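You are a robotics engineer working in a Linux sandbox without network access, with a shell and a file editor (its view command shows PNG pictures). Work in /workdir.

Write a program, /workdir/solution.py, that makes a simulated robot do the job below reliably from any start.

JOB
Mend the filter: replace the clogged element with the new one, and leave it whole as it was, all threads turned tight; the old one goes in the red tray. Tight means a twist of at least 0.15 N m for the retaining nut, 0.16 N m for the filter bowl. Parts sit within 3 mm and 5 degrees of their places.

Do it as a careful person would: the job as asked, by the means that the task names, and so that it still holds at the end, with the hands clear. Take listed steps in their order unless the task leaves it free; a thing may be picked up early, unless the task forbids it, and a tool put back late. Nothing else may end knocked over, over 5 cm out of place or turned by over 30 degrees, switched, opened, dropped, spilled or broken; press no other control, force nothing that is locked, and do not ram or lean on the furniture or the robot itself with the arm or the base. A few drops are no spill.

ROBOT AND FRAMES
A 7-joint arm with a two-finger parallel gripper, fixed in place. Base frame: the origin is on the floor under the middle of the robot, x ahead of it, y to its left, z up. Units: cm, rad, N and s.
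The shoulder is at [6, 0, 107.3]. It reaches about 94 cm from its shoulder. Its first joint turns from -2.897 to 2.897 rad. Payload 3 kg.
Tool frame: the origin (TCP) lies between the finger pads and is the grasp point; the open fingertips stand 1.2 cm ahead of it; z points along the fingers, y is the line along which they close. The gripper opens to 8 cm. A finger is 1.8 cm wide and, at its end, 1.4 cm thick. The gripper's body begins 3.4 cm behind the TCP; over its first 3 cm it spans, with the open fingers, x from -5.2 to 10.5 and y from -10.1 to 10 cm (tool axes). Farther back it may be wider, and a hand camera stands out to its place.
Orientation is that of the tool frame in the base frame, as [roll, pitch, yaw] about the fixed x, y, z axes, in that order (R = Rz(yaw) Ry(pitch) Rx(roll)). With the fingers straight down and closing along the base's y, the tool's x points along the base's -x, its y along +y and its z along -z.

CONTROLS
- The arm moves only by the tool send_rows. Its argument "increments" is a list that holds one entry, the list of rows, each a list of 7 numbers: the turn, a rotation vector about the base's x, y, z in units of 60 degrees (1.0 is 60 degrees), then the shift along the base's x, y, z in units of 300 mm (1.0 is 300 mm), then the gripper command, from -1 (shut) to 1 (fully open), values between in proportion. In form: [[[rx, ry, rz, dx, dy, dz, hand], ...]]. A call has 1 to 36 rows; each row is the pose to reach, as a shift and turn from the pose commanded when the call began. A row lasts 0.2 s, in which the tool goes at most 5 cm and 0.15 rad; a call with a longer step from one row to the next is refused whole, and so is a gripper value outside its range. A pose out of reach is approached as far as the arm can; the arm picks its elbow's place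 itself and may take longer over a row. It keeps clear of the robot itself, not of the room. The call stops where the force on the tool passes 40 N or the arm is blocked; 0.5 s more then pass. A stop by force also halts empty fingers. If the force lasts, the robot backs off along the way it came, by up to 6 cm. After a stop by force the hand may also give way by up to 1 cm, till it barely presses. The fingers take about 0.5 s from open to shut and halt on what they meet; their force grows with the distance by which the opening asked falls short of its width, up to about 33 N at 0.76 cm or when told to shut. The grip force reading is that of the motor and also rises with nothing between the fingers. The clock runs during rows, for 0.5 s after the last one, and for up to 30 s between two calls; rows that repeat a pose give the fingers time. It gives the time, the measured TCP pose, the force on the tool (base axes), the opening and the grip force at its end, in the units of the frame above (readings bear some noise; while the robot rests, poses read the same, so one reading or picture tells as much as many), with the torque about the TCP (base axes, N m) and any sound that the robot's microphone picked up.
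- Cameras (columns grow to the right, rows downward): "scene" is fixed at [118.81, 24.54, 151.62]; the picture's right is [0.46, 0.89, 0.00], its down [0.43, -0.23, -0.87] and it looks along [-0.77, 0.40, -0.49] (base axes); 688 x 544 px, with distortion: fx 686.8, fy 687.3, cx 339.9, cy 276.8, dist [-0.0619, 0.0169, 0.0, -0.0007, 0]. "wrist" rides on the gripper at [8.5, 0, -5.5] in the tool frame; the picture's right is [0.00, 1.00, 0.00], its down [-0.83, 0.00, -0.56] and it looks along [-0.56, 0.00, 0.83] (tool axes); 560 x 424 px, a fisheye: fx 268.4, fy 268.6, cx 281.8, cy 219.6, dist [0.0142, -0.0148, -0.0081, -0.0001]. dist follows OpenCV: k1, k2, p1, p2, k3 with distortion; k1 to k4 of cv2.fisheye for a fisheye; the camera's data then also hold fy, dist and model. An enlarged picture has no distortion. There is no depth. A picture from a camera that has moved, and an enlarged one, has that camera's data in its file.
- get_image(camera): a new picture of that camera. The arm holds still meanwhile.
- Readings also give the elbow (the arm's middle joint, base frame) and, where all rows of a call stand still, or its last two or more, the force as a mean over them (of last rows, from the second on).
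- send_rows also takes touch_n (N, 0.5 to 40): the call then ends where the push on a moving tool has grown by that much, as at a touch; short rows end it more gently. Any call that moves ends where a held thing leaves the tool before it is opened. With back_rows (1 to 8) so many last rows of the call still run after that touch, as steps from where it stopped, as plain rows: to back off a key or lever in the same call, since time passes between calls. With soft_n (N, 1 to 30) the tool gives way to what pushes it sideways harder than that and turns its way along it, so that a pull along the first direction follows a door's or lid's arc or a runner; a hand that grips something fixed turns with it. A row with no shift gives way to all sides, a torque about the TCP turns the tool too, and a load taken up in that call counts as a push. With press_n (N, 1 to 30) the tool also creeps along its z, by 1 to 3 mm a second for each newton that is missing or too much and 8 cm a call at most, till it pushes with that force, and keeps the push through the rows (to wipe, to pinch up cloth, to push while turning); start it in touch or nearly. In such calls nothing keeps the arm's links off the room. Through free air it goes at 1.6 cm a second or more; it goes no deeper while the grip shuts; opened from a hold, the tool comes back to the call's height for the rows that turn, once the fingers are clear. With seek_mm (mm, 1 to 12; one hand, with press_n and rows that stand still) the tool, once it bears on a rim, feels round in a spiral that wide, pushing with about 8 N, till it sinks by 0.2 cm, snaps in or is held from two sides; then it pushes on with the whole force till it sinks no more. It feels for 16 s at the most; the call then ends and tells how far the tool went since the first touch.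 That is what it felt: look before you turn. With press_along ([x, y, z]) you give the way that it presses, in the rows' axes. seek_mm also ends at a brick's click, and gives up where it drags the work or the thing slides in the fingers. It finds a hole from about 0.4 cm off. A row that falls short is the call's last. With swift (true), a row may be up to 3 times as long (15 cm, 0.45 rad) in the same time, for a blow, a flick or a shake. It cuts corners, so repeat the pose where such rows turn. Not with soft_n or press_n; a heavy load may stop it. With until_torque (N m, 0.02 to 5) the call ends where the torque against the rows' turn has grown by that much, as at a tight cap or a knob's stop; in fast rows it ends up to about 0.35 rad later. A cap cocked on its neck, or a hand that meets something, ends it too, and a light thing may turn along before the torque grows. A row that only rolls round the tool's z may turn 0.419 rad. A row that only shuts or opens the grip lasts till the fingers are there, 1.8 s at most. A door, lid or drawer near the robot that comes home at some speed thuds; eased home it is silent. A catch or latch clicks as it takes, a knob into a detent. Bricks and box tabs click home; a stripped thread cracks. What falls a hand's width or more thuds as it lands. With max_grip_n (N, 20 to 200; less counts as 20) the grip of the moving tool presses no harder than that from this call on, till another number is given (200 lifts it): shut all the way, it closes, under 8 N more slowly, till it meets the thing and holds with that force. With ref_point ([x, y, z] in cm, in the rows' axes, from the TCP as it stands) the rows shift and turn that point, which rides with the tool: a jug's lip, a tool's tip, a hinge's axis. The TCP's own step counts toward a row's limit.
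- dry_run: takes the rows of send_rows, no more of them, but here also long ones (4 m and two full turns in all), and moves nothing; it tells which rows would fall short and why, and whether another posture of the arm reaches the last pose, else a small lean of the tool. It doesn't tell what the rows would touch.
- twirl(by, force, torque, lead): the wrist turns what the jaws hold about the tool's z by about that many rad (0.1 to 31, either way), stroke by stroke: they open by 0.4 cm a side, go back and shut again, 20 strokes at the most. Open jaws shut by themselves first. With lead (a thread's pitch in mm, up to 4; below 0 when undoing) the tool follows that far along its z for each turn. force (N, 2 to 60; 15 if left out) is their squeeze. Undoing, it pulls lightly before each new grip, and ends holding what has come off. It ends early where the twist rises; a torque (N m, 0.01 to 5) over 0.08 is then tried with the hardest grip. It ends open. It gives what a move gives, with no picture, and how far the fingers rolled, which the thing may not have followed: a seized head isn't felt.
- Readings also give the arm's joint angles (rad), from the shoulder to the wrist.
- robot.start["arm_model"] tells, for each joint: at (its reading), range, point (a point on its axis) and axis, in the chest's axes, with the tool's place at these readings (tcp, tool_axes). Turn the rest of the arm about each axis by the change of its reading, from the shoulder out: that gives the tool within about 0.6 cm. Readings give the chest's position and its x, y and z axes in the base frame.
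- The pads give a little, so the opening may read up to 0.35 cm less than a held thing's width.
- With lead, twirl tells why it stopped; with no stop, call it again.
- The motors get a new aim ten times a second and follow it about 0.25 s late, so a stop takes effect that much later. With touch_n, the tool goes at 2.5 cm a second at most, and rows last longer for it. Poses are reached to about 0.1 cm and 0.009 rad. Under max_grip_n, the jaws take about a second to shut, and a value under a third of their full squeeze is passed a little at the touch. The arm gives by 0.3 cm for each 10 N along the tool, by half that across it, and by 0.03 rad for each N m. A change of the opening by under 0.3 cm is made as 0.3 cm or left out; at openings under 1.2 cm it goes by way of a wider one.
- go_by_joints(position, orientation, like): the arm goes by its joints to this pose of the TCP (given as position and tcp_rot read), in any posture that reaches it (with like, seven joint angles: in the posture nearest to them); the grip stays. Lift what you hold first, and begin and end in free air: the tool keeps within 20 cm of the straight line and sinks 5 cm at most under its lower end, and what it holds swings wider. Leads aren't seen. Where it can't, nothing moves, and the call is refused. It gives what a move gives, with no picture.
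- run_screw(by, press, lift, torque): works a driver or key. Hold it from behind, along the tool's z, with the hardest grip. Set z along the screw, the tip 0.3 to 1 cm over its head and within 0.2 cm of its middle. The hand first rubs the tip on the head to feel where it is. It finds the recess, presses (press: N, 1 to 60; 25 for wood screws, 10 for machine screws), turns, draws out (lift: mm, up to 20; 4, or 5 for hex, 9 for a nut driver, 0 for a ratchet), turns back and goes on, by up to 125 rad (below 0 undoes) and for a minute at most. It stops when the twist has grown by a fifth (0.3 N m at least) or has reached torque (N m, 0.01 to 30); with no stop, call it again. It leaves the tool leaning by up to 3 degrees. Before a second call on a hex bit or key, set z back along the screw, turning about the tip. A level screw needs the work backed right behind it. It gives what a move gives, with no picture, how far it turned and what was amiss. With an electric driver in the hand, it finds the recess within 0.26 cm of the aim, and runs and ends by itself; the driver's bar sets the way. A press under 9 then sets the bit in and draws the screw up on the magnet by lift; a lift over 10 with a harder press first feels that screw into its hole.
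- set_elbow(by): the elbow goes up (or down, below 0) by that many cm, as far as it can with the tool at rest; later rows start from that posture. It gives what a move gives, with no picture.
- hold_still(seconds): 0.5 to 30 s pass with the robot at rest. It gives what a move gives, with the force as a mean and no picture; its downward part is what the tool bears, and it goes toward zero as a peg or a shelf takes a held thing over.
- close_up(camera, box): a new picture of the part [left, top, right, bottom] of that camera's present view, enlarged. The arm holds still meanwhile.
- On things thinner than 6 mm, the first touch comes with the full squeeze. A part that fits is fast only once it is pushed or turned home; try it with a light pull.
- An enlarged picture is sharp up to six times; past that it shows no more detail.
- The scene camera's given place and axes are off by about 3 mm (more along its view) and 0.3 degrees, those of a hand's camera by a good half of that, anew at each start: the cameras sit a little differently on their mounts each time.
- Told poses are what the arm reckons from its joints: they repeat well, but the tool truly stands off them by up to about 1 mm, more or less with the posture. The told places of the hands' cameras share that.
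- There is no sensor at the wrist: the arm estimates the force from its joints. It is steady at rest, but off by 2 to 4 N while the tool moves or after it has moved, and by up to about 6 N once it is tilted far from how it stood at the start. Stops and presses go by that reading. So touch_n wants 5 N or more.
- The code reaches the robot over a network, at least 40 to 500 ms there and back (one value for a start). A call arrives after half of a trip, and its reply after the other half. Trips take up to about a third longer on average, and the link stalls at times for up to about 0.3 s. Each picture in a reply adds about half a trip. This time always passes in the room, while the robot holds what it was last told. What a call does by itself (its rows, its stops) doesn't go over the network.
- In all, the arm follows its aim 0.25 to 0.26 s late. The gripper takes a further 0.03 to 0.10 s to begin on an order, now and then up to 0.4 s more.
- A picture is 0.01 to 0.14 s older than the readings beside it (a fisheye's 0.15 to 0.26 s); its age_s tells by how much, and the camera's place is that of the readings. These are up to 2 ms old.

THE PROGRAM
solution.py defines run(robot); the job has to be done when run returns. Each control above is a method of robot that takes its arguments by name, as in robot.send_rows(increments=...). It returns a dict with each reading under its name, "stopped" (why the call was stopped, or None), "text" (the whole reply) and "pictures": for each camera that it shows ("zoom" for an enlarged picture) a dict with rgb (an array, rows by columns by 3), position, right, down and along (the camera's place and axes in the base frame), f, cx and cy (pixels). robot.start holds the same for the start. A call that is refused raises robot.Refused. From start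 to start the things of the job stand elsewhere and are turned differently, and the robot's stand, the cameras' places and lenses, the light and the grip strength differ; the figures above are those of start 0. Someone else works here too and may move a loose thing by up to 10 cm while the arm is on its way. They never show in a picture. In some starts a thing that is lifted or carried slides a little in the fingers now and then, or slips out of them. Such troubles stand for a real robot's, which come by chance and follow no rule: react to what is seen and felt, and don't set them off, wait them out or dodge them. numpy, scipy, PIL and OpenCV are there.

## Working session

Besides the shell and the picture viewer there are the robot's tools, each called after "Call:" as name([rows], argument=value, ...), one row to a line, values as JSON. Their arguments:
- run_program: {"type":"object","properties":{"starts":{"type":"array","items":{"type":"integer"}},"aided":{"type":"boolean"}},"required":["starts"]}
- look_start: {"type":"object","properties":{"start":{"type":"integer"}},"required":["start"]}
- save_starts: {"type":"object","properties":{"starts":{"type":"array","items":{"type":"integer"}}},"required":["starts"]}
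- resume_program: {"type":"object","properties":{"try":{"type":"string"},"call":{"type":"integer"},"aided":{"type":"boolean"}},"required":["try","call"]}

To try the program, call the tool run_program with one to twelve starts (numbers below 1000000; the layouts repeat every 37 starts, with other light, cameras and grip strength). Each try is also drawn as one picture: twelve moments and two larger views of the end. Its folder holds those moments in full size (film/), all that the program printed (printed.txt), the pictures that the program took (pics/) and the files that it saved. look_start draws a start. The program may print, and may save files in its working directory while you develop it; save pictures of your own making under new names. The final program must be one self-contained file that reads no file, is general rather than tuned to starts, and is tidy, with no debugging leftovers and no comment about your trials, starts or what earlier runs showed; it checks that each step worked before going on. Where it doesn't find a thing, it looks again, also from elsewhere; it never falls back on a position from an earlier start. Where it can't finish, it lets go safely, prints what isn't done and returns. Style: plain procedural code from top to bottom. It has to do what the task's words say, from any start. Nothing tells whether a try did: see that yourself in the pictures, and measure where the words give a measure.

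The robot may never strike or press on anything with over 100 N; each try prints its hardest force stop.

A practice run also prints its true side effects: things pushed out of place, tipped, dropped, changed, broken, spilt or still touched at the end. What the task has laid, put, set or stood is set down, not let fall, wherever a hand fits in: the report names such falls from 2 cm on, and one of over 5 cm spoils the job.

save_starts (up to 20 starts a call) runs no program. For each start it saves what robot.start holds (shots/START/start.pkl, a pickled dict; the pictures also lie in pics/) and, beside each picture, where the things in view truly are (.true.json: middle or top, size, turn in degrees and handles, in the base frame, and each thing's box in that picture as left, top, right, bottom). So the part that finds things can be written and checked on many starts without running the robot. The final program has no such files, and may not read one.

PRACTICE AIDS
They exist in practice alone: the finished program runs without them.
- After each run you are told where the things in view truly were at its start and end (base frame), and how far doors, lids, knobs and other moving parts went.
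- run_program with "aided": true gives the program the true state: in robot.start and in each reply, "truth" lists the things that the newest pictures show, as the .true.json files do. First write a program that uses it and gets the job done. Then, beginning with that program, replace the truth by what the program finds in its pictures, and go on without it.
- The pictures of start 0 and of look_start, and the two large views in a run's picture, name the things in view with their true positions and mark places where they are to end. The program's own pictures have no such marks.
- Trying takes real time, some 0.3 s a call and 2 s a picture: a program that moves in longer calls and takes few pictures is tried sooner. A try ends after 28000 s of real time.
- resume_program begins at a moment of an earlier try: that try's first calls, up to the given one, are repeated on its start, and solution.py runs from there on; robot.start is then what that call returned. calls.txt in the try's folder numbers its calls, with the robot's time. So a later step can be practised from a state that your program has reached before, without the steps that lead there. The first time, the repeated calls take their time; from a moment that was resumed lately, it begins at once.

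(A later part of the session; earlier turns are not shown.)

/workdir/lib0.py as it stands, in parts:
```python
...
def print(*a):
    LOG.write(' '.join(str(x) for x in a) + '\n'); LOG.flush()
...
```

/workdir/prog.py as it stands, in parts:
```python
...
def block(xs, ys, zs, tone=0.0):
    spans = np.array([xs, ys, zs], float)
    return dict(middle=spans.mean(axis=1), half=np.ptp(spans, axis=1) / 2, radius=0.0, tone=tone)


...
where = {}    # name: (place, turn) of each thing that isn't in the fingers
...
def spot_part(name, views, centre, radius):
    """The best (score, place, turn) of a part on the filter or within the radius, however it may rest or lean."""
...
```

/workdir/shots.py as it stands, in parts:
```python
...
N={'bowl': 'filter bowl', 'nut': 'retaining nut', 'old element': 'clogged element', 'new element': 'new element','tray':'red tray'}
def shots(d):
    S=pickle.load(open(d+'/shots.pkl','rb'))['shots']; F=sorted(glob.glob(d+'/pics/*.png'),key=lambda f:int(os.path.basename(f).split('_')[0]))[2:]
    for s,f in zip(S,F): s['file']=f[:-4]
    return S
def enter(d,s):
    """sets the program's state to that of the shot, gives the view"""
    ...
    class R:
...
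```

Call:
run_program(starts=[88,54,65,72,41,59], aided=true)

```text
start 88: the program ran to its end; ended at 1922 s after 624 calls; force stops 0; side effects: element old was dropped, not set down; picture: runs/050_start88/film.png
truly, at the start (base frame, cm): new element middle [36.5, 57.9, 76.6], turned -138.0 degrees; retaining nut middle [29.7, 68.0, 83.3], turned 0.0 degrees; filter bowl middle [29.7, 68.0, 82.7], turned 0.0 degrees; clogged element middle [29.7, 68.0, 79.8], turned 0.0 degrees; red tray top [14.7, 70.0, 74.4], turned 180.0 degrees; lens clip middle [-0.5, 57.0, 74.9], turned 0.0 degrees; long scan lens middle [-1.5, 64.5, 75.3], turned 0.0 degrees; waste tray middle [14.7, 70.0, 75.7], turned 0.0 degrees; lens clip middle [-6.5, 57.0, 74.9], turned 0.0 degrees; clamp ring middle [4.0, 72.0, 74.4], turned 180.0 degrees; polygon mirror middle [-4.5, 72.0, 74.6], turned 0.0 degrees; rotor nut middle [4.0, 80.0, 74.8], turned 0.0 degrees
truly, at the end (base frame, cm): new element middle [29.7, 68.0, 79.8], turned 143.0 degrees; retaining nut middle [29.7, 68.0, 83.3], turned 165.0 degrees; filter bowl middle [29.7, 68.0, 82.7], turned 90.0 degrees; clogged element middle [12.8, 72.8, 76.4], turned 83.0 degrees; red tray top [14.7, 70.0, 74.4], turned 180.0 degrees; waste tray middle [14.7, 70.0, 75.7], turned 0.0 degrees; lens clip middle [-0.5, 57.0, 74.9], turned 0.0 degrees; long scan lens middle [-1.5, 64.5, 75.3], turned 0.0 degrees; clamp ring middle [4.0, 72.0, 74.4], turned 180.0 degrees; lens clip middle [-6.5, 57.0, 74.9], turned 0.0 degrees; polygon mirror middle [-4.5, 72.0, 74.6], turned 0.0 degrees; rotor nut middle [4.0, 80.0, 74.8], turned 0.0 degrees; beam sensor middle [-4.5, 80.0, 75.5], turned 0.0 degrees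; leaflet middle [20.2, 96.6, 87.3], turned 4.0 degrees
truly, parts that move: air supply lever turns from 0 (shut) to 90 (open) degrees: 0 at the start, 0 to 0 on the way, 0 at the end
Trying again, as the bowl slipped out of the fingers.
Trying again, as the nut slipped out of the fingers.
Trying again, as the old element slipped out of the fingers.
Trying again, as the fingers missed the old element.
Trying again, as the fingers missed the old element.
Trying again, as the fingers missed the old element.
The old element fell into the tray, and the hand can't take it again to set it down.
Trying again, as the new element slipped out of the fingers.
The filter is mended: new element in, nut and bowl tight, old element in the tray.

start 54: the program ran to its end; ended at 1334 s after 384 calls; force stops 0; side effects: element new on the floor; element old was dropped, not set down; picture: runs/050_start54/film.png
truly, at the start (base frame, cm): new element middle [42.2, 63.6, 76.6], turned -104.0 degrees; retaining nut middle [29.7, 68.0, 83.3], turned 0.0 degrees; filter bowl middle [29.7, 68.0, 82.7], turned 0.0 degrees; clogged element middle [29.7, 68.0, 79.8], turned 0.0 degrees; red tray top [14.7, 70.0, 74.4], turned 180.0 degrees; waste tray middle [14.7, 70.0, 75.7], turned 0.0 degrees
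truly, at the end (base frame, cm): new element middle [-30.5, 15.9, 2.0], turned 29.0 degrees; retaining nut middle [32.9, 55.2, 74.9], turned 20.0 degrees; filter bowl middle [22.0, 55.8, 76.9], turned 50.0 degrees; clogged element middle [14.4, 70.4, 77.0], turned 74.0 degrees; red tray top [14.5, 70.3, 74.4], turned 180.0 degrees; lens clip middle [-6.5, 57.0, 74.9], turned 0.0 degrees; scan head plate middle [-28.0, 70.0, 77.0], turned 0.0 degrees; lens clip middle [-0.5, 57.0, 74.9], turned 0.0 degrees; long scan lens middle [-1.5, 64.5, 75.3], turned 0.0 degrees; polygon mirror middle [-4.5, 72.0, 74.6], turned 0.0 degrees; beam sensor middle [-4.5, 80.0, 75.5], turned 0.0 degrees; clamp ring middle [4.0, 72.0, 74.4], turned 180.0 degrees; rotor nut middle [4.0, 80.0, 74.8], turned 0.0 degrees
truly, parts that move: air supply lever turns from 0 (shut) to 90 (open) degrees: 0 at the start, 0 to 0 on the way, 0 at the end
Trying again, as the bowl slipped out of the fingers.
Trying again, as the hand has no room to put the nut down.
Trying again, as the nut slipped out of the fingers.
Trying again, as the old element slipped out of the fingers.
Trying again, as the new element slipped out of the fingers.
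Trying again, as the hand had no room to take the new element.
Stopped, as the new element isn't to be found. Not done: put the new element on; screw the nut tight; screw the bowl tight; check that the old element is still in the tray.

start 65: the program ran to its end; ended at 1606 s after 560 calls; force stops 0; side effects: element old was dropped, not set down; picture: runs/050_start65/film.png
truly, at the start (base frame, cm): new element middle [17.3, 80.5, 76.6], turned 83.0 degrees; retaining nut middle [19.7, 68.0, 83.3], turned 0.0 degrees; filter bowl middle [19.7, 68.0, 82.7], turned 0.0 degrees; clogged element middle [19.7, 68.0, 79.8], turned 0.0 degrees; red tray top [36.1, 70.0, 74.4], turned -120.0 degrees; lens clip middle [-10.5, 57.0, 74.9], turned 0.0 degrees; lens clip middle [-16.5, 57.0, 74.9], turned 0.0 degrees; long scan lens middle [-11.5, 64.5, 75.3], turned 0.0 degrees; clamp ring middle [-6.0, 72.0, 74.4], turned 180.0 degrees
truly, at the end (base frame, cm): new element middle [19.7, 68.0, 79.8], turned 66.0 degrees; retaining nut middle [19.7, 68.0, 83.3], turned -162.0 degrees; filter bowl middle [19.7, 68.0, 82.7], turned -62.0 degrees; clogged element middle [36.1, 70.0, 77.0], turned -30.0 degrees; red tray top [36.1, 70.0, 74.4], turned -120.0 degrees; waste tray middle [36.1, 70.0, 75.7], turned 60.0 degrees; hose plug middle [53.3, 61.4, 74.7], turned -88.0 degrees; air supply lever middle [51.2, 79.0, 81.7], turned to 0.0 degrees (shut 0.0, open 90.0); hose plug middle [55.7, 57.5, 74.7], turned -88.0 degrees; hose plug middle [53.3, 69.2, 74.7], turned -88.0 degrees; hose plug middle [55.7, 65.3, 74.7], turned -88.0 degrees; hose plug middle [55.7, 73.1, 74.7], turned -88.0 degrees
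truly, parts that move: air supply lever turns from 0 (shut) to 90 (open) degrees: 0 at the start, 0 to 0 on the way, 0 at the end
Trying again, as the bowl slipped out of the fingers.
Trying again, as the nut slipped out of the fingers.
Trying again, as the old element slipped out of the fingers.
Trying again, as the new element slipped out of the fingers.
Trying again, as the nut isn't where it was.
The filter is mended: new element in, nut and bowl tight, old element in the tray.

start 72: the program ran to its end; ended at 1757 s after 574 calls; force stops 0; side effects: none; picture: runs/050_start72/film.png
truly, at the start (base frame, cm): new element middle [50.9, 64.8, 76.6], turned -144.0 degrees; retaining nut middle [29.7, 73.0, 83.3], turned 0.0 degrees; filter bowl middle [29.7, 73.0, 82.7], turned 0.0 degrees; clogged element middle [29.7, 73.0, 79.8], turned 0.0 degrees; red tray top [14.7, 75.0, 74.4], turned -180.0 degrees; lens clip middle [-0.5, 62.0, 74.9], turned 0.0 degrees; lens clip middle [-6.5, 62.0, 74.9], turned 0.0 degrees
truly, at the end (base frame, cm): new element middle [29.7, 73.0, 79.8], turned 4.0 degrees; retaining nut middle [29.7, 73.0, 83.3], turned 154.0 degrees; filter bowl middle [29.7, 73.0, 82.7], turned 123.0 degrees; clogged element middle [14.7, 75.5, 77.0], turned -19.0 degrees; red tray top [14.6, 75.5, 74.4], turned -178.0 degrees; lens clip middle [-0.5, 62.0, 74.9], turned 0.0 degrees; waste tray middle [14.6, 75.5, 75.7], turned 2.0 degrees; long scan lens middle [-1.5, 69.5, 75.3], turned 0.0 degrees; clamp ring middle [4.0, 77.0, 74.4], turned -180.0 degrees; lens clip middle [-6.5, 62.0, 74.9], turned 0.0 degrees; polygon mirror middle [-4.5, 77.0, 74.6], turned 0.0 degrees; rotor nut middle [4.0,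 85.0, 74.8], turned 0.0 degrees; beam sensor middle [-4.5, 85.0, 75.5], turned 0.0 degrees
truly, parts that move: air supply lever turns from 0 (shut) to 90 (open) degrees: 0 at the start, 0 to 0 on the way, 0 at the end
Trying again, as the bowl slipped out of the fingers.
Trying again, as the nut slipped out of the fingers.
Trying again, as the old element slipped out of the fingers.
Trying again, as the old element slipped out of the fingers.
Trying again, as the new element slipped out of the fingers.
The filter is mended: new element in, nut and bowl tight, old element in the tray.

start 41: the program ran to its end; ended at 647 s after 148 calls; force stops 0; side effects: filter bowl on the floor; picture: runs/050_start41/film.png
truly, at the start (base frame, cm): new element middle [51.7, 61.7, 76.6], turned 127.0 degrees; retaining nut middle [34.7, 68.0, 83.3], turned 0.0 degrees; filter bowl middle [34.7, 68.0, 82.7], turned 0.0 degrees; clogged element middle [34.7, 68.0, 79.8], turned 0.0 degrees; red tray top [19.7, 70.0, 74.4], turned -180.0 degrees
truly, at the end (base frame, cm): new element middle [51.7, 61.7, 76.6], turned 127.0 degrees; retaining nut middle [34.7, 68.0, 83.3], turned 0.0 degrees; filter bowl middle [28.7, 42.6, 2.9], turned 21.0 degrees; clogged element middle [34.7, 68.0, 79.8], turned 0.0 degrees; red tray top [19.5, 70.7, 74.4], turned 180.0 degrees; lens clip middle [-1.5, 57.0, 74.9], turned 0.0 degrees; long scan lens middle [3.5, 64.5, 75.3], turned 0.0 degrees; lens clip middle [4.5, 57.0, 74.9], turned 0.0 degrees; polygon mirror middle [0.5, 72.0, 74.6], turned 0.0 degrees; clamp ring middle [9.0, 72.0, 74.4], turned -180.0 degrees; beam sensor middle [0.5, 80.0, 75.5], turned 0.0 degrees; rotor nut middle [9.0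, 80.0, 74.8], turned 0.0 degrees; waste tray middle [19.5, 70.7, 75.7], turned 0.0 degrees; scan head plate middle [-23.0, 70.0, 77.0], turned 0.0 degrees
truly, parts that move: air supply lever turns from 0 (shut) to 90 (open) degrees: 0 at the start, 0 to 0 on the way, 0 at the end
Trying again, as the bowl slipped out of the fingers.
Stopped, as the bowl isn't to be found. Not done: take the bowl off; take the nut off; put the old element in the tray; put the new element on; screw the nut tight; screw the bowl tight; check that the old element is still in the tray.

start 59: the program ran to its end; ended at 3259 s after 1133 calls; force stops 0; side effects: element old was dropped, not set down; picture: runs/050_start59/film.png
truly, at the start (base frame, cm): new element middle [9.5, 67.7, 76.6], turned 36.0 degrees; retaining nut middle [14.7, 78.0, 83.3], turned 0.0 degrees; filter bowl middle [14.7, 78.0, 82.7], turned 0.0 degrees; clogged element middle [14.7, 78.0, 79.8], turned 0.0 degrees; red tray top [-0.3, 80.0, 74.4], turned 180.0 degrees
truly, at the end (base frame, cm): new element middle [14.7, 78.0, 79.8], turned -82.0 degrees; retaining nut middle [14.7, 78.0, 83.3], turned 157.0 degrees; filter bowl middle [14.7, 78.0, 82.7], turned 91.0 degrees; clogged element middle [-0.3, 79.0, 77.0], turned -31.0 degrees; red tray top [-0.4, 80.0, 74.4], turned 180.0 degrees; lens clip middle [-15.5, 67.0, 74.9], turned 0.0 degrees; waste tray middle [-0.4, 80.0, 75.7], turned 0.0 degrees; long scan lens middle [-16.5, 74.5, 75.3], turned 0.0 degrees; lens clip middle [-21.5, 67.0, 74.9], turned 0.0 degrees; clamp ring middle [-11.0, 82.0, 74.4], turned 180.0 degrees; polygon mirror middle [-19.5, 82.0, 74.6], turned 0.0 degrees; rotor nut middle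 [-11.0, 90.0, 74.8], turned 0.0 degrees; beam sensor middle [-19.5, 90.0, 75.5], turned 0.0 degrees
truly, parts that move: air supply lever turns from 0 (shut) to 90 (open) degrees: 0 at the start, 0 to 0 on the way, 0 at the end
Trying again, as the bowl slipped out of the fingers.
Trying again, as the nut slipped out of the fingers.
Trying again, as the old element slipped out of the fingers.
Trying again, as the new element slipped out of the fingers.
Trying again, as the nut isn't where it was.
Trying again, as the nut doesn't stand up.
Trying again, as the nut doesn't stand up.
Trying again, as the nut doesn't stand up.
Trying again, as the nut doesn't stand up.
Trying again, as the nut doesn't stand up.
The filter is mended: new element in, nut and bowl tight, old element in the tray.
```

```bash
cd /workdir && for s in 65 54 59 72 88; do echo "=== $s"; awk '/> discard old/{f=1} /> put_on new/{if(f) exit} f' runs/050_start$s/log.txt | cut -c1-190 | grep -v "height old\|track old" | head -45; done
```

```text
=== 65
 529.2 > discard old element
 529.2  > find tray [36.1, 69.96, 74.0]
 551.0   spot tray (0.90 [36.14, 69.98, 74.0] ax[0.0, 0.0, 1.0]) true [36.1, 70.0, 74.4] tilt None yaw -120.0
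 551.0  grip [19.77, 68.01, 81.57] ax[0.04, -0.08, -1.0] roll -0.71 tilt 0.00
 560.5  track head True 0.89 ([19.78, 68.0, 74.0] ax[0.0, 0.0, 1.0]) 
 563.4  track head True 0.91 ([19.78, 68.0, 74.0] ax[0.0, 0.0, 1.0]) 
 567.0  track head True 0.84 ([19.79, 68.01, 74.0] ax[0.0, 0.0, 1.0]) 
 570.8  reached old element [19.82, 68.04, 81.55]
 574.2  hold None 3.95 27.20
 581.8  DROP old element ([33.29, 70.12, 87.97] ax[-0.11, -0.26, 0.96])
 584.6    * send_rows (33.09 69.67 89.68) op 0.00 F (1.40 0.00 -0.70) T -0.06 q3 0.3 q7 -0.4 el 126  heard: thud
 585.7 ! discard Mishap('the old element slipped out of the fingers')
 585.7 > recover
 588.3  > find old element [33.29, 70.12, 87.96]
 604.4   spot old element (0.68 [34.34, 72.75, 77.06] ax[0.0, -0.0, 1.0]) true [34.3, 72.7, 77.0] tilt 0 yaw -16.0
 604.4 > discard old element
 604.4  > find tray [36.14, 69.98, 74.0]
 631.1   spot tray (0.90 [36.14, 69.98, 74.0] ax[0.0, 0.0, 1.0]) true [36.1, 70.0, 74.4] tilt None yaw -120.0
 631.1  grip [34.34, 72.74, 78.83] ax[-0.04, 0.08, -1.0] roll -0.92 tilt 0.00
 651.1  reached old element [34.39, 72.63, 78.84]
 654.6  hold None 3.94 26.60
 657.6  held old element ([0.03, -0.06, 1.87] ax[-0.08, -0.0, -1.0]) score 0.98 ([36.15, 70.01, 80.4] ax[0.0, -0.01, 1.0]) true [36.1, 70.0, 80.4] tilt 0 yaw -30.0
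 657.6  spot tray (0.89 [36.08, 70.12, 74.0] ax[0.0, 0.0, 1.0]) true [36.1, 70.0, 74.4] tilt None yaw -120.0
 663.6    * send_rows (36.14 69.92 78.86) op 3.94 F (1.10 0.60 1.70) T -0.05 q3 0.3 q7 -0.6 el 117 stopped in row 13: the force on the tool changed by as much 
 663.6  lower gap -0.02
 666.2  > find tray [36.14, 69.98, 74.0]
 683.1   spot tray (0.89 [36.15, 70.01, 74.0] ax[0.0, 0.0, 1.0]) true [36.1, 70.0, 74.4] tilt None yaw -120.0
=== 54
 511.4 > discard old element
 511.4  > find tray [14.85, 69.98, 74.0]
 531.5   spot tray (0.88 [14.51, 70.26, 74.0] ax[0.0, 0.0, 1.0]) true [14.5, 70.3, 74.4] tilt None yaw 180.0
 531.5  grip [29.77, 67.98, 81.57] ax[-0.02, 0.08, -1.0] roll -0.61 tilt 0.00
 540.0  track head True 0.92 ([29.76, 68.02, 73.99] ax[0.0, 0.0, 1.0]) 
 542.7  track head True 0.87 ([29.73, 68.0, 73.99] ax[0.0, 0.0, 1.0]) 
 546.4  track head True 0.77 ([29.73, 68.02, 73.99] ax[0.0, 0.0, 1.0]) 
 550.1  reached old element [29.79, 67.96, 81.4]
 553.6  hold None 3.87 40.30
 561.5  DROP old element ([17.35, 70.58, 88.09] ax[-0.04, -0.39, 0.92])
 564.4    * send_rows (17.30 69.88 89.66) op 0.00 F (-0.90 -0.60 -0.80) T 0.12 q3 0.5 q7 -1.0 el 128  heard: thud
 565.5 ! discard Mishap('the old element slipped out of the fingers')
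 565.5 > recover
 568.0  > find old element [17.34, 70.58, 88.09]
 583.4   spot old element (0.73 [17.62, 72.68, 77.14] ax[-0.0, 0.01, 1.0]) true [17.5, 72.7, 77.0] tilt 0 yaw 46.0
 583.4 > discard old element
 583.4  > find tray [14.51, 70.26, 74.0]
 610.5   spot tray (0.85 [14.52, 70.29, 74.0] ax[0.0, 0.0, 1.0]) true [14.5, 70.3, 74.4] tilt None yaw 180.0
 610.5  grip [17.61, 72.7, 78.84] ax[0.0, 0.0, -1.0] roll -0.68 tilt 0.00
 630.5  reached old element [17.72, 72.51, 78.76]
 634.1  hold None 3.87 40.30
 637.7  held old element ([-0.09, -0.0, 1.77] ax[-0.01, -0.0, -1.0]) score 0.86 ([14.41, 70.37, 80.82] ax[-0.0, -0.0, 1.0]) true [14.3, 70.4, 80.8] tilt 1 yaw 75.0
 639.1  spot tray (0.68 [14.15, 70.35, 74.0] ax[0.0, 0.0, 1.0]) true [14.5, 70.3, 74.4] tilt None yaw 180.0
 644.2    * send_rows (14.60 70.22 78.81) op 3.87 F (0.50 -1.40 0.80) T 0.32 q3 0.5 q7 -0.9 el 120 stopped in row 10: the force on the tool changed by as much 
 644.2  lower gap 0.03
 646.8  > find tray [14.52, 70.29, 74.0]
 662.5   spot tray (0.86 [14.54, 70.29, 74.0] ax[0.0, 0.0, 1.0]) true [14.5, 70.3, 74.4] tilt None yaw 180.0
=== 59
 561.4 > discard old element
 561.4  > find tray [-0.36, 79.93, 74.0]
 606.4   spot tray (0.92 [-0.35, 79.97, 74.0] ax[0.0, 0.0, 1.0]) true [-0.3, 80.0, 74.4] tilt None yaw 180.0
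 606.4  grip [14.65, 77.95, 81.57] ax[-0.04, 0.08, -1.0] roll -0.65 tilt 0.00
 616.1  track head True 0.80 ([14.68, 78.02, 73.98] ax[0.0, 0.0, 1.0]) 
 619.5  track head True 0.80 ([14.68, 78.0, 73.98] ax[0.0, 0.0, 1.0]) 
 623.8  track head True 0.78 ([14.67, 78.02, 73.98] ax[0.0, 0.0, 1.0]) 
 628.2  reached old element [14.71, 78.04, 81.48]
 632.3  hold None 3.93 40.70
 641.0  DROP old element ([1.46, 79.85, 88.2] ax[0.04, -0.56, 0.83])
 644.1    * send_rows (1.55 78.88 89.66) op 0.00 F (-0.50 -0.40 -1.30) T -0.02 q3 0.0 q7 0.1 el 124  heard: thud
 645.4 ! discard Mishap('the old element slipped out of the fingers')
 645.4 > recover
 648.6  > find old element [1.47, 79.86, 88.2]
 665.9   spot old element (0.79 [1.32, 81.28, 77.06] ax[0.0, -0.01, 1.0]) true [1.4, 81.3, 77.0] tilt 0 yaw -30.0
 665.9 > discard old element
 665.9  > find tray [-0.35, 79.97, 74.0]
 683.8   spot tray (0.91 [-0.34, 79.97, 74.0] ax[0.0, 0.0, 1.0]) true [-0.3, 80.0, 74.4] tilt None yaw 180.0
 683.8  grip [1.32, 81.27, 78.89] ax[0.12, 0.12, -0.98] roll -2.26 tilt 0.00
 708.7  reached old element [1.33, 81.25, 78.87]
 712.5  hold None 3.86 40.40
 715.9  held old element ([-0.32, -0.03, 1.87] ax[0.17, 0.0, -0.99]) score 0.94 ([-0.29, 79.04, 78.09] ax[0.01, -0.0, 1.0]) true [-0.2, 79.0, 78.1] tilt 1 yaw -31.0
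 719.1  spot tray (0.92 [-0.3, 80.01, 74.0] ax[0.0, 0.0, 1.0]) true [-0.3, 80.0, 74.4] tilt None yaw 180.0
 722.9    * send_rows (-0.22 78.97 78.88) op 3.86 F (-1.00 0.00 0.80) T 0.12 q3 0.3 q7 -2.0 el 113 stopped in row 11: the force on the tool changed by as much 
 722.9  lower gap -0.04
 725.9  > find tray [-0.34, 79.97, 74.0]
 742.5   spot tray (0.91 [-0.34, 79.98, 74.0] ax[0.0, 0.0, 1.0]) true [-0.3, 80.0, 74.4] tilt None yaw 180.0
=== 72
 534.0 > discard old element
 534.0  > find tray [14.65, 75.01, 74.0]
 557.1   spot tray (0.88 [14.51, 75.35, 74.0] ax[0.0, 0.0, 1.0]) true [14.6, 75.5, 74.4] tilt None yaw -178.0
 557.1  grip [29.6, 72.96, 81.57] ax[0.04, -0.08, -1.0] roll -0.82 tilt 0.00
 566.9  track head True 0.83 ([29.59, 72.97, 73.98] ax[0.0, 0.0, 1.0]) 
 570.5  track head True 0.82 ([29.59, 72.97, 73.98] ax[0.0, 0.0, 1.0]) 
 575.2  track head True 0.79 ([29.54, 72.97, 73.98] ax[0.0, 0.0, 1.0]) 
 579.9  reached old element [29.57, 72.99, 81.46]
 584.0  hold None 3.96 29.30
 587.5    * send_rows (29.64 72.93 88.70) op 0.00 F (1.40 -0.10 -1.20) T 0.00 q3 0.4 q7 -0.7 el 117 stopped in row 3: the held thing left the tool; the commande
 587.5 ! discard Mishap('the old element slipped out of the fingers')
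 587.5 > recover
 590.6  > find old element [29.65, 72.92, 86.94]
 609.0   spot old element (0.96 [29.61, 72.96, 79.78] ax[-0.0, -0.0, 1.0]) true [29.7, 73.0, 79.8] tilt 0 yaw -4.0
 609.0 > discard old element
 609.0  > find tray [14.51, 75.35, 74.0]
 627.7   spot tray (0.88 [14.53, 75.37, 74.0] ax[0.0, 0.0, 1.0]) true [14.6, 75.5, 74.4] tilt None yaw -178.0
 627.7  grip [29.61, 72.96, 81.55] ax[-0.06, 0.06, -1.0] roll -1.12 tilt 0.00
 638.2  track head True 0.78 ([29.58, 72.92, 73.98] ax[0.0, 0.0, 1.0]) 
 641.8  track head True 0.74 ([29.57, 72.92, 73.98] ax[0.0, 0.0, 1.0]) 
 646.3  track head True 0.68 ([29.58, 72.93, 73.98] ax[0.0, 0.0, 1.0]) 
 651.0  reached old element [29.52, 72.93, 81.47]
 655.2  hold None 3.96 28.90
 663.8  DROP old element ([14.98, 76.05, 88.15] ax[-0.05, -0.45, 0.89])
 666.9    * send_rows (14.88 75.31 89.75) op 0.00 F (2.30 0.70 -0.90) T -0.03 q3 0.4 q7 -0.3 el 126  heard: thud
 668.3 ! discard Mishap('the old element slipped out of the fingers')
 668.3 > recover
 671.3  > find old element [14.99, 76.06, 88.16]
 689.7   spot old element (0.81 [15.21, 78.03, 77.01] ax[0.0, 0.0, 1.0]) true [15.3, 78.1, 77.0] tilt 0 yaw -19.0
 689.7 > discard old element
 689.7  > find tray [14.53, 75.37, 74.0]
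 708.0   spot tray (0.86 [14.53, 75.38, 74.0] ax[0.0, 0.0, 1.0]) true [14.6, 75.5, 74.4] tilt None yaw -178.0
 708.0  grip [15.21, 78.03, 78.71] ax[0.0, 0.0, -1.0] roll -0.38 tilt 0.00
 730.0  reached old element [15.25, 78.02, 78.69]
 734.2  hold None 3.92 28.50
 737.8  held old element ([-0.05, 0.01, 1.73] ax[-0.0, -0.01, -1.0]) score 0.96 ([14.47, 75.42, 78.01] ax[0.01, 0.0, 1.0]) true [14.6, 75.5, 78.0] tilt 0 yaw -19.0
 739.8  spot tray (0.09 [10.86, 68.42, 74.0] ax[0.0, 0.0, 1.0]) true [14.6, 75.5, 74.4] tilt None yaw -178.0
 743.7    * send_rows (14.60 75.39 78.69) op 3.92 F (1.00 0.80 1.50) T 0.13 q3 0.4 q7 -0.2 el 115 stopped in row 11: the force on the tool changed by as much 
 743.7  lower gap -0.05
 746.8  > find tray [14.53, 75.38, 74.0]
 765.3   spot tray (0.85 [14.53, 75.37, 74.0] ax[0.0, 0.0, 1.0]) true [14.6, 75.5, 74.4] tilt None yaw -178.0
=== 88
 542.1 > discard old element
 542.1  > find tray [14.86, 69.97, 74.0]
 578.9   spot tray (0.85 [14.79, 69.95, 74.0] ax[0.0, 0.0, 1.0]) true [14.7, 70.0, 74.4] tilt None yaw 180.0
 578.9  grip [29.8, 67.96, 81.57] ax[-0.02, 0.08, -1.0] roll -0.62 tilt 0.00
 589.4  track head True 0.69 ([29.78, 68.0, 73.98] ax[0.0, 0.0, 1.0]) 
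 593.1  track head True 0.69 ([29.8, 67.99, 73.98] ax[0.0, 0.0, 1.0]) 
 597.5  track head True 0.60 ([29.77, 68.01, 73.98] ax[0.0, 0.0, 1.0]) 
 602.1  reached old element [29.73, 68.09, 81.52]
 606.2  hold None 3.86 40.90
 614.6  DROP old element ([18.68, 69.96, 87.97] ax[-0.04, -0.3, 0.95])
 619.1 ! discard Mishap('the old element slipped out of the fingers')
 619.1 > recover
 622.1  > find old element [18.68, 69.96, 87.96]
 640.2   spot old element (0.59 [12.84, 72.87, 77.13] ax[0.98, -0.17, 0.07]) true [12.8, 72.8, 76.4] tilt 90 yaw 83.0
 669.6   spot old element (0.62 [12.56, 73.12, 77.56] ax[0.99, 0.0, 0.12]) true [12.8, 72.8, 76.4] tilt 90 yaw 83.0
 669.6 > discard old element
 669.6  > find tray [14.79, 69.95, 74.0]
 688.1   spot tray (0.82 [14.82, 69.96, 74.0] ax[0.0, 0.0, 1.0]) true [14.7, 70.0, 74.4] tilt None yaw 180.0
 688.1  grip [12.56, 73.12, 80.06] ax[0.0, 0.0, -1.0] roll -3.23 tilt 1.57
 711.9  reached old element [12.47, 72.93, 80.09]
 715.6  ! take_hold Mishap('the fingers missed the old element')
 715.6 ! discard Mishap('the fingers missed the old element')
 715.6 > recover
 718.7  > find old element [12.53, 72.96, 77.56]
 734.5   spot old element (0.65 [12.64, 73.15, 77.54] ax[-0.97, 0.05, -0.22]) true [12.8, 72.8, 76.4] tilt 90 yaw 83.0
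 734.5 > discard old element
 734.5  > find tray [14.82, 69.96, 74.0]
 761.3   spot tray (0.85 [14.8, 69.98, 74.0] ax[0.0, 0.0, 1.0]) true [14.7, 70.0, 74.4] tilt None yaw 180.0
 761.3  grip [12.64, 73.15, 80.11] ax[-0.0, -0.09, -1.0] roll -0.04 tilt 1.57
 787.1  reached old element [12.77, 72.44, 80.08]
 791.0  ! take_hold Mishap('the fingers missed the old element')
 791.0 ! discard Mishap('the fingers missed the old element')
 791.0 > recover
 794.0  > find old element [12.76, 72.5, 77.54]
 811.4   spot old element (0.63 [12.63, 73.15, 77.61] ax[0.98, -0.02, 0.2]) true [12.8, 72.8, 76.4] tilt 90 yaw 83.0
 811.4 > discard old element
 811.4  > find tray [14.8, 69.98, 74.0]
 841.0   spot tray (0.85 [14.82, 69.96, 74.0] ax[0.0, 0.0, 1.0]) true [14.7, 70.0, 74.4] tilt None yaw 180.0
 841.0  grip [12.63, 73.15, 80.18] ax[-0.0, -0.09, -1.0] roll -0.07 tilt 1.57
 865.2  reached old element [12.79, 72.51, 80.14]
 869.2  ! take_hold Mishap('the fingers missed the old element')
 869.2 ! discard Mishap('the fingers missed the old element')
 869.2 > recover
 872.2  > find old element [12.73, 72.46, 77.61]
 889.4   spot old element (0.62 [12.54, 73.12, 77.51] ax[0.99, 0.01, 0.1]) true [12.8, 72.8, 76.4] tilt 90 yaw 83.0
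```

```bash
cd /workdir && ls runs/050_start65; for f in $(grep -l "old element slipped" runs/*/log.txt); do d=$(dirname $f); echo "== $d"; grep -h "DROP old\|old element slipped\|spot old\|held old" $f | awk '{print substr($0,1,12), $2, $3, $4}' | head -0; awk '/DROP old|old element slipped/{print substr($0,1,70)} /spot old|held old/{i=index($0,"true"); print "     ", $1, $2, substr($0,i)}' $f | head -9; done 2>/dev/null | cut -c1-110 | head -190
```

```text
calls.txt
film
film.png
log.txt
pics
printed.txt
shots.pkl
solution.py
== runs/021_start0
 461.2 ! discard Mishap('the old element slipped out of the fingers')
      478.7 spot true [34.7, 68.0, 79.8] tilt 0
 503.9  DROP old element ([21.88, 70.06, 89.3] ax[-0.04, -0.2, 0.98])
 507.7 ! discard Mishap('the old element slipped out of the fingers')
      526.0 spot true [22.6, 73.2, 77.0] tilt 0
      556.1 held true [19.7, 70.1, 88.3] tilt 1
== runs/021_start20
 475.5  DROP old element ([54.86, 44.95, 88.48] ax[-0.38, -0.39, 0.84]
 479.4 ! discard Mishap('the old element slipped out of the fingers')
      497.0 spot true [57.4, 54.1, 75.9] tilt 90
      514.2 spot true [57.4, 54.1, 75.9] tilt 90
      530.8 spot true [57.4, 54.1, 75.9] tilt 90
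      547.5 spot true [57.4, 54.1, 75.9] tilt 90
      564.3 spot true [57.4, 54.1, 75.9] tilt 90
      580.9 spot true [57.4, 54.1, 75.9] tilt 90
      597.7 spot true [57.4, 54.1, 75.9] tilt 90
== runs/021_start27
 486.2  DROP old element ([10.48, 70.16, 88.23] ax[-0.01, -0.11, 0.99]
 490.1 ! discard Mishap('the old element slipped out of the fingers')
      508.2 spot true [10.5, 73.2, 77.0] tilt 0
      530.1 held true [9.7, 70.0, 87.4] tilt 1
== runs/036_start104
 508.6  DROP old element ([49.69, 62.33, 87.93] ax[-0.08, -0.12, 0.99]
 512.5 ! discard Mishap('the old element slipped out of the fingers')
      530.9 spot true [50.4, 63.3, 77.0] tilt 0 yaw -90.0
      557.1 held true [50.0, 65.4, 78.1] tilt 0 yaw -105.0
      579.9 held true [50.1, 65.3, 80.8] tilt 0 yaw -150.0
      1408.7 spot true [50.1, 65.3, 77.0] tilt 0 yaw -149.0
== runs/036_start84
 534.4  DROP old element ([17.06, 70.18, 88.05] ax[-0.04, -0.29, 0.96]
 538.3 ! discard Mishap('the old element slipped out of the fingers')
      556.7 spot true [17.3, 73.0, 77.0] tilt 0 yaw -1.0
      586.8 held true [14.8, 69.9, 80.8] tilt 1 yaw 75.0
      589.5 held true [14.7, 70.7, 78.1] tilt 1 yaw 75.0
      613.8 held true [14.7, 70.0, 78.1] tilt 1 yaw -180.0
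      2111.3 spot true [13.8, 70.7, 77.0] tilt 0 yaw 178.0
== runs/036_start92
 490.9  DROP old element ([10.2, 74.99, 88.31] ax[-0.01, -0.14, 0.99])
 494.6 ! discard Mishap('the old element slipped out of the fingers')
      511.7 spot true [10.4, 78.3, 77.0] tilt 0 yaw 16.0
      535.3 held true [9.7, 74.9, 80.9] tilt 0 yaw 2.0
== runs/036_start97
 585.2  DROP old element ([18.25, 74.95, 88.06] ax[-0.03, -0.29, 0.96]
 589.5 ! discard Mishap('the old element slipped out of the fingers')
      610.2 spot true [12.1, 77.4, 76.4] tilt 90 yaw 90.0
      702.7 spot true [12.1, 77.4, 76.4] tilt 90 yaw 90.0
      739.1 spot true [12.1, 77.4, 76.4] tilt 90 yaw 90.0
      759.2 spot true [12.1, 77.4, 76.4] tilt 90 yaw 90.0
      816.6 spot true [12.1, 77.4, 76.4] tilt 90 yaw 90.0
      861.6 spot true [12.1, 77.4, 76.4] tilt 90 yaw 90.0
      882.0 spot true [12.1, 77.4, 76.4] tilt 90 yaw 90.0
== runs/038_start101
 500.5  DROP old element ([11.44, 70.45, 88.0] ax[-0.01, -0.27, 0.96])
 504.3 ! discard Mishap('the old element slipped out of the fingers')
      521.5 spot true [11.7, 73.0, 77.0] tilt 0 yaw -1.0
      552.5 held true [9.8, 70.1, 80.5] tilt 1 yaw 90.0
      1397.2 spot true [9.9, 70.0, 77.0] tilt 0 yaw 91.0
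== runs/038_start108
 484.9  DROP old element ([0.45, 70.28, 87.89] ax[0.02, -0.15, 0.99])
 488.8 ! discard Mishap('the old element slipped out of the fingers')
      507.1 spot true [0.0, 72.7, 77.0] tilt 0 yaw 0.0
      538.9 spot true [-2.8, 71.5, 77.0] tilt 0 yaw 0.0
      1475.4 spot true [-2.8, 71.5, 77.0] tilt 0 yaw 0.0
== runs/038_start75
 481.5  DROP old element ([6.36, 71.76, 88.13] ax[0.02, -0.49, 0.87])
 485.2 ! discard Mishap('the old element slipped out of the fingers')
      502.7 spot true [3.9, 78.4, 77.0] tilt 0 yaw 131.0
      535.4 held true [3.4, 74.5, 80.8] tilt 1 yaw 135.0
      1200.0 spot true [3.3, 74.6, 77.0] tilt 0 yaw 135.0
== runs/038_start84
 486.3  DROP old element ([15.56, 70.52, 88.04] ax[-0.04, -0.35, 0.94]
 490.1 ! discard Mishap('the old element slipped out of the fingers')
      507.9 spot true [15.8, 72.6, 77.0] tilt 0 yaw 0.0
      531.5 held true [14.7, 69.9, 78.0] tilt 0 yaw -30.0
      555.2 held true [14.8, 70.0, 78.5] tilt 0 yaw -105.0
      1310.7 spot true [14.8, 70.0, 77.0] tilt 0 yaw -105.0
== runs/038_start88
 549.2  DROP old element ([20.63, 69.69, 87.97] ax[-0.04, -0.27, 0.96]
 553.6 ! discard Mishap('the old element slipped out of the fingers')
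      575.1 spot true [24.4, 72.7, 76.6] tilt 89 yaw 81.0
      619.4 held true [14.8, 70.0, 81.9] tilt 91 yaw -149.0
      624.9 held true [14.8, 70.7, 79.2] tilt 91 yaw -149.0
      652.3 held true [14.8, 69.9, 80.3] tilt 90 yaw -149.0
      680.8 held true [14.7, 69.9, 80.3] tilt 90 yaw -149.0
      703.4 free  703.4   free spot old element [13.74, 59.97, 74.0]
      712.5 held true [13.7, 59.9, 81.0] tilt 123 yaw -145.0
== runs/038_start97
 620.1  DROP old element ([15.25, 75.42, 88.01] ax[-0.04, -0.29, 0.96]
 624.4 ! discard Mishap('the old element slipped out of the fingers')
      644.4 spot true [15.6, 78.0, 77.0] tilt 0 yaw 15.0
      675.9 held true [14.8, 74.9, 80.8] tilt 0 yaw 1.0
== runs/039_start54
 507.2  DROP old element ([18.06, 70.53, 88.18] ax[-0.06, -0.53, 0.84]
 511.1 ! discard Mishap('the old element slipped out of the fingers')
      530.5 spot true [11.7, 69.3, 76.3] tilt 90 yaw -179.0
      550.3 spot true [11.7, 69.3, 76.3] tilt 90 yaw -179.0
      589.5 held true [15.1, 70.0, 80.4] tilt 89 yaw 134.0
      590.8 free  590.8   free spot old element [11.75, 72.01, 74.0]
      600.9 held true [11.8, 72.1, 87.0] tilt 39 yaw -120.0
      605.9 free  605.9   free spot old element [9.75, 69.01, 74.0]
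      609.9 held true [9.9, 69.1, 86.1] tilt 33 yaw -138.0
== runs/039_start65
 543.0  DROP old element ([33.6, 70.26, 88.06] ax[-0.16, -0.34, 0.93])
 547.1 ! discard Mishap('the old element slipped out of the fingers')
      565.1 spot true [34.3, 71.8, 77.0] tilt 0 yaw -29.0
      592.1 held true [36.1, 69.9, 78.0] tilt 1 yaw -44.0
      615.9 held true [36.1, 69.9, 78.3] tilt 1 yaw 16.0
== runs/039_start88
 820.8  DROP old element ([16.57, 70.34, 88.07] ax[-0.05, -0.37, 0.93]
 825.3 ! discard Mishap('the old element slipped out of the fingers')
      846.3 spot true [16.7, 72.1, 77.0] tilt 0 yaw 2.0
      876.1 held true [14.9, 70.0, 78.9] tilt 1 yaw -44.0
      2047.8 spot true [14.9, 70.0, 77.0] tilt 0 yaw -44.0
== runs/039_start97
 589.6  DROP old element ([17.11, 75.07, 87.9] ax[-0.02, -0.24, 0.97])
 594.0 ! discard Mishap('the old element slipped out of the fingers')
      614.3 spot true [17.5, 78.1, 77.0] tilt 0 yaw 18.0
      655.9 held true [14.8, 75.1, 80.9] tilt 0 yaw 93.0
      660.9 held true [14.7, 75.7, 78.1] tilt 0 yaw 93.0
      665.3 held true [14.7, 70.9, 81.0] tilt 0 yaw 93.0
      669.4 held true [14.8, 75.2, 80.9] tilt 0 yaw 93.0
      1912.4 spot true [14.8, 75.2, 77.0] tilt 0 yaw 93.0
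== runs/048_start2345
 439.4 ! discard Mishap('the old element slipped out of the fingers')
      456.2 spot true [13.6, 67.3, 76.4] tilt 90 yaw -76.0
      474.0 spot true [13.6, 67.3, 76.4] tilt 90 yaw -76.0
      1042.9 spot true [13.6, 67.3, 76.4] tilt 90 yaw -76.0
      1061.0 spot true [13.6, 67.3, 76.4] tilt 90 yaw -76.0
== runs/048_start2915
 460.8 ! discard Mishap('the old element slipped out of the fingers')
      479.1 spot true [19.7, 78.0, 79.8] tilt 0 yaw -21.0
 503.0 ! discard Mishap('the old element slipped out of the fingers')
      520.8 spot true [19.7, 78.0, 79.8] tilt 0 yaw -19.0
      549.4 held true [4.7, 79.2, 87.0] tilt 0 yaw 131.0
      1063.6 spot true [4.8, 79.2, 77.0] tilt 0 yaw 132.0
== runs/050_start54
 561.5  DROP old element ([17.35, 70.58, 88.09] ax[-0.04, -0.39, 0.92]
 565.5 ! discard Mishap('the old element slipped out of the fingers')
      583.4 spot true [17.5, 72.7, 77.0] tilt 0 yaw 46.0
      637.7 held true [14.3, 70.4, 80.8] tilt 1 yaw 75.0
== runs/050_start59
 641.0  DROP old element ([1.46, 79.85, 88.2] ax[0.04, -0.56, 0.83])
 645.4 ! discard Mishap('the old element slipped out of the fingers')
      665.9 spot true [1.4, 81.3, 77.0] tilt 0 yaw -30.0
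      715.9 held true [-0.2, 79.0, 78.1] tilt 1 yaw -31.0
      3246.5 spot true [-0.3, 79.0, 77.0] tilt 0 yaw -31.0
== runs/050_start65
 581.8  DROP old element ([33.29, 70.12, 87.97] ax[-0.11, -0.26, 0.96]
 585.7 ! discard Mishap('the old element slipped out of the fingers')
      604.4 spot true [34.3, 72.7, 77.0] tilt 0 yaw -16.0
      657.6 held true [36.1, 70.0, 80.4] tilt 0 yaw -30.0
      1593.2 spot true [36.1, 70.0, 77.0] tilt 0 yaw -30.0
== runs/050_start72
 587.5 ! discard Mishap('the old element slipped out of the fingers')
      609.0 spot true [29.7, 73.0, 79.8] tilt 0 yaw -4.0
 663.8  DROP old element ([14.98, 76.05, 88.15] ax[-0.05, -0.45, 0.89]
 668.3 ! discard Mishap('the old element slipped out of the fingers')
      689.7 spot true [15.3, 78.1, 77.0] tilt 0 yaw -19.0
      737.8 held true [14.6, 75.5, 78.0] tilt 0 yaw -19.0
      1743.7 spot true [14.7, 75.5, 77.0] tilt 0 yaw -19.0
== runs/050_start88
 614.6  DROP old element ([18.68, 69.96, 87.97] ax[-0.04, -0.3, 0.95])
 619.1 ! discard Mishap('the old element slipped out of the fingers')
      640.2 spot true [12.8, 72.8, 76.4] tilt 90 yaw 83.0
      669.6 spot true [12.8, 72.8, 76.4] tilt 90 yaw 83.0
      734.5 spot true [12.8, 72.8, 76.4] tilt 90 yaw 83.0
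      811.4 spot true [12.8, 72.8, 76.4] tilt 90 yaw 83.0
      889.4 spot true [12.8, 72.8, 76.4] tilt 90 yaw 83.0
      1881.4 spot true [12.8, 72.8, 76.4] tilt 90 yaw 83.0
      1909.6 spot true [12.8, 72.8, 76.4] tilt 90 yaw 83.0
```

```bash
cd /workdir && cat shots.py; cat finds.py | head -60; ls runs/050_start88/pics | head -5; nproc
```

```text
import sys,pickle,glob,json,os,warnings,numpy as np,cv2
warnings.simplefilter('ignore')
import prog as M
from prog import *
N={'bowl': 'filter bowl', 'nut': 'retaining nut', 'old element': 'clogged element', 'new element': 'new element','tray':'red tray'}
def shots(d):
    S=pickle.load(open(d+'/shots.pkl','rb'))['shots']; F=sorted(glob.glob(d+'/pics/*.png'),key=lambda f:int(os.path.basename(f).split('_')[0]))[2:]
    for s,f in zip(S,F): s['file']=f[:-4]
    return S
def enter(d,s):
    """sets the program's state to that of the shot, gives the view"""
    f=s['file']
    pic=json.load(open(f+'.json')); pic['rgb']=cv2.imread(f+'.png')[...,::-1].copy()
    now.update(reply=s['reply'],held=s['held'],mount=s['mount']); now.setdefault('taken',np.zeros((0,3))); now.setdefault('clutter',np.zeros((0,3))); where.clear(); where.update(s['where'])
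    class R:
        def get_image(self,camera): return {'pictures':{camera:pic}}
    now['robot']=R(); now['aim']=tool_pose()
    return look()
import sys,time,re
from shots import *
_bf=M.fits_among; allf=[]
def bf(*a,**k):
    r=_bf(*a,**k); allf.extend(r); return r
M.fits_among=bf
want=sys.argv[1].replace('_',' ')
for d in sys.argv[2:]:
    SS=shots(d); seen=[]
    for l in open(d+'/log.txt'):
        if 'spot '+want not in l or 'true' not in l: continue
        t=float(l.split()[0]); key=l[l.index('true'):].split('yaw')[0]
        if key in seen: continue
        seen.append(key)
        S=[s for s in SS if s['reply']['time_s']<t+0.06 and s['camera']=='wrist'][-4:] if t>70 else [s for s in SS if s['camera']=='wrist'][:4]
        if t<=70:
            s8=[s for s in SS if 'head' in s['where']][0]
            S=[dict(s,where={k:v for k,v in s8['where'].items() if k!=want},mount=s8['mount']) for s in S]
        views=[enter(d,s) for s in S]; tr=[s['truth'].get(N[want]) for s in S if s['truth'].get(N[want])][0]
        allf.clear(); t0=time.time(); sc,p,R=spot_part(want,views,np.r_[np.array(tr['centre'][:2])+[2.2,1.3],74],int(os.environ.get('R',9)))
        by={}
        for s_,p_,R_ in allf:
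            if p_ is not None: k=int(round(np.arccos(np.clip(R_[2,2],-1,1))/(np.pi/2))); by[k]=max(by.get(k,0),round(float(s_),2))
        print(d[5:],t,'tilt',round(np.degrees(np.arccos(np.clip(R[2,2],-1,1)))),'true',tr['tilt'],'err %.2f'%np.linalg.norm(p-tr['centre']),by,'%.0fs'%(time.time()-t0),flush=True)
000_scene.json
000_scene.png
000_wrist.json
000_wrist.png
001_scene.json
2
```

```bash
cd /workdir && cat > intray.py <<'EOF'
import sys,time
from shots import *
mode=sys.argv[1]
WALLS=[block((-5.5,5.5),sorted((s*5.2,s*5.5)),(0,3.5)) for s in(-1,1)]+[block(sorted((s*5.2,s*5.5)),(-5.5,5.5),(0,3.5)) for s in(-1,1)]
_s=M.seeing
def seeing2(name,views):
    return [dict(v,hiders=v['hiders']+[(WALLS,*where['tray'])]) for v in _s(name,views)]
if 'w' in mode: M.seeing=seeing2
want='old element'
for d in sys.argv[2:]:
    d='runs/'+d; SS=shots(d); n=0
    for l in open(d+'/log.txt'):
        if 'spot '+want not in l or 'true' not in l: continue
        n+=1
        if n>3: break
        t=float(l.split()[0])
        S=[s for s in SS if s['reply']['time_s']<t+0.06 and s['camera']=='wrist'][-4:]
        views=[enter(d,s) for s in S]; tr=[s['truth'].get(N[want]) for s in S if s['truth'].get(N[want])][0]
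        if 'r' in mode:
            for v in views:
                r,g,b=cv2.split(cv2.GaussianBlur(v['rgb'].astype(np.float32),(0,0),0.6)); v['tone']=r+g+b+5 if '1' in mode else np.maximum(np.maximum(r,g),b)+5
        t0=time.time(); sc,p,R=spot_part(want,views,np.r_[np.array(tr['centre'][:2])+[2.2,1.3],74],9)
        print(mode,d[5:],t,'score %.2f'%sc,'tilt',round(np.degrees(np.arccos(np.clip(R[2,2],-1,1)))),'true',tr['tilt'],'err',(p-tr['centre']).round(1),'%.0fs'%(time.time()-t0),flush=True)
EOF
R="050_start88 048_start2345 036_start97 039_start54"
(python3 intray.py a $R > /tmp/a.txt; python3 intray.py r $R > /tmp/r.txt) & (python3 intray.py w $R > /tmp/w.txt; python3 intray.py wr $R > /tmp/wr.txt); wait; cat /tmp/a.txt /tmp/w.txt /tmp/r.txt /tmp/wr.txt
```

```text
a 050_start88 640.2 score 0.59 tilt 85 true 90 err [0.  0.1 0.9] 3s
a 050_start88 669.6 score 0.62 tilt 83 true 90 err [-0.2  0.3  1.2] 3s
a 050_start88 734.5 score 0.65 tilt 103 true 90 err [-0.2  0.4  1.1] 3s
a 048_start2345 456.2 score 0.56 tilt 92 true 90 err [-0.  -0.   0.1] 3s
a 048_start2345 474.0 score 0.61 tilt 90 true 90 err [-0. -0.  0.] 3s
a 048_start2345 1042.9 score 0.57 tilt 89 true 90 err [-0.1 -0.   0. ] 3s
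a 036_start97 610.2 score 0.63 tilt 89 true 90 err [-0.  -0.1 -0. ] 3s
a 036_start97 702.7 score 0.60 tilt 84 true 90 err [0.2 0.7 0.8] 3s
a 036_start97 739.1 score 0.60 tilt 91 true 90 err [0.  0.7 0.7] 3s
a 039_start54 530.5 score 0.59 tilt 89 true 90 err [-0.  -0.   0.1] 3s
a 039_start54 550.3 score 0.70 tilt 91 true 90 err [-0.  -0.   0.1] 3s
w 050_start88 640.2 score 0.57 tilt 85 true 90 err [0.  0.1 0.8] 3s
w 050_start88 669.6 score 0.59 tilt 102 true 90 err [-0.2  0.3  1.2] 3s
w 050_start88 734.5 score 0.64 tilt 102 true 90 err [-0.2  0.3  1.1] 3s
w 048_start2345 456.2 score 0.54 tilt 92 true 90 err [-0.  -0.   0.1] 3s
w 048_start2345 474.0 score 0.60 tilt 91 true 90 err [-0. -0. -0.] 3s
w 048_start2345 1042.9 score 0.56 tilt 89 true 90 err [-0.1 -0.  -0. ] 3s
w 036_start97 610.2 score 0.60 tilt 89 true 90 err [-0.  -0.1 -0. ] 3s
w 036_start97 702.7 score 0.63 tilt 90 true 90 err [-0.1 -0.1  0. ] 3s
w 036_start97 739.1 score 0.62 tilt 90 true 90 err [-0.  -0.1  0. ] 3s
w 039_start54 530.5 score 0.65 tilt 91 true 90 err [-0.  -0.   0.1] 3s
w 039_start54 550.3 score 0.83 tilt 90 true 90 err [-0.  -0.   0.1] 3s
r 050_start88 640.2 score 0.62 tilt 92 true 90 err [0.  0.  0.4] 3s
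r 050_start88 669.6 score 0.62 tilt 101 true 90 err [-0.1  0.3  1. ] 3s
r 050_start88 734.5 score 0.64 tilt 82 true 90 err [-0.1  0.3  0.9] 3s
r 048_start2345 456.2 score 0.59 tilt 88 true 90 err [-0.  -0.   0.2] 3s
r 048_start2345 474.0 score 0.62 tilt 91 true 90 err [-0. -0.  0.] 3s
r 048_start2345 1042.9 score 0.60 tilt 89 true 90 err [-0.1 -0.   0. ] 3s
r 036_start97 610.2 score 0.66 tilt 90 true 90 err [-0.  -0.1 -0. ] 3s
r 036_start97 702.7 score 0.61 tilt 92 true 90 err [-0.  -0.1 -0. ] 3s
r 036_start97 739.1 score 0.61 tilt 91 true 90 err [-0.  -0.1 -0. ] 3s
r 039_start54 530.5 score 0.67 tilt 91 true 90 err [-0.  -0.   0.1] 3s
r 039_start54 550.3 score 0.71 tilt 91 true 90 err [-0.1 -0.   0.2] 3s
wr 050_start88 640.2 score 0.61 tilt 93 true 90 err [0.  0.  0.4] 3s
wr 050_start88 669.6 score 0.61 tilt 101 true 90 err [-0.1  0.2  0.8] 3s
wr 050_start88 734.5 score 0.63 tilt 81 true 90 err [-0.1  0.2  0.8] 3s
wr 048_start2345 456.2 score 0.58 tilt 92 true 90 err [-0.  -0.   0.1] 3s
wr 048_start2345 474.0 score 0.62 tilt 89 true 90 err [-0. -0.  0.] 4s
wr 048_start2345 1042.9 score 0.59 tilt 89 true 90 err [-0.1 -0.   0. ] 4s
wr 036_start97 610.2 score 0.65 tilt 89 true 90 err [-0.  -0.1 -0.1] 5s
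wr 036_start97 702.7 score 0.67 tilt 92 true 90 err [-0.  -0.1 -0. ] 4s
wr 036_start97 739.1 score 0.65 tilt 91 true 90 err [-0.  -0.1 -0. ] 3s
wr 039_start54 530.5 score 0.69 tilt 91 true 90 err [-0.  -0.   0.2] 3s
wr 039_start54 550.3 score 0.78 tilt 90 true 90 err [-0.  -0.   0.1] 3s
```

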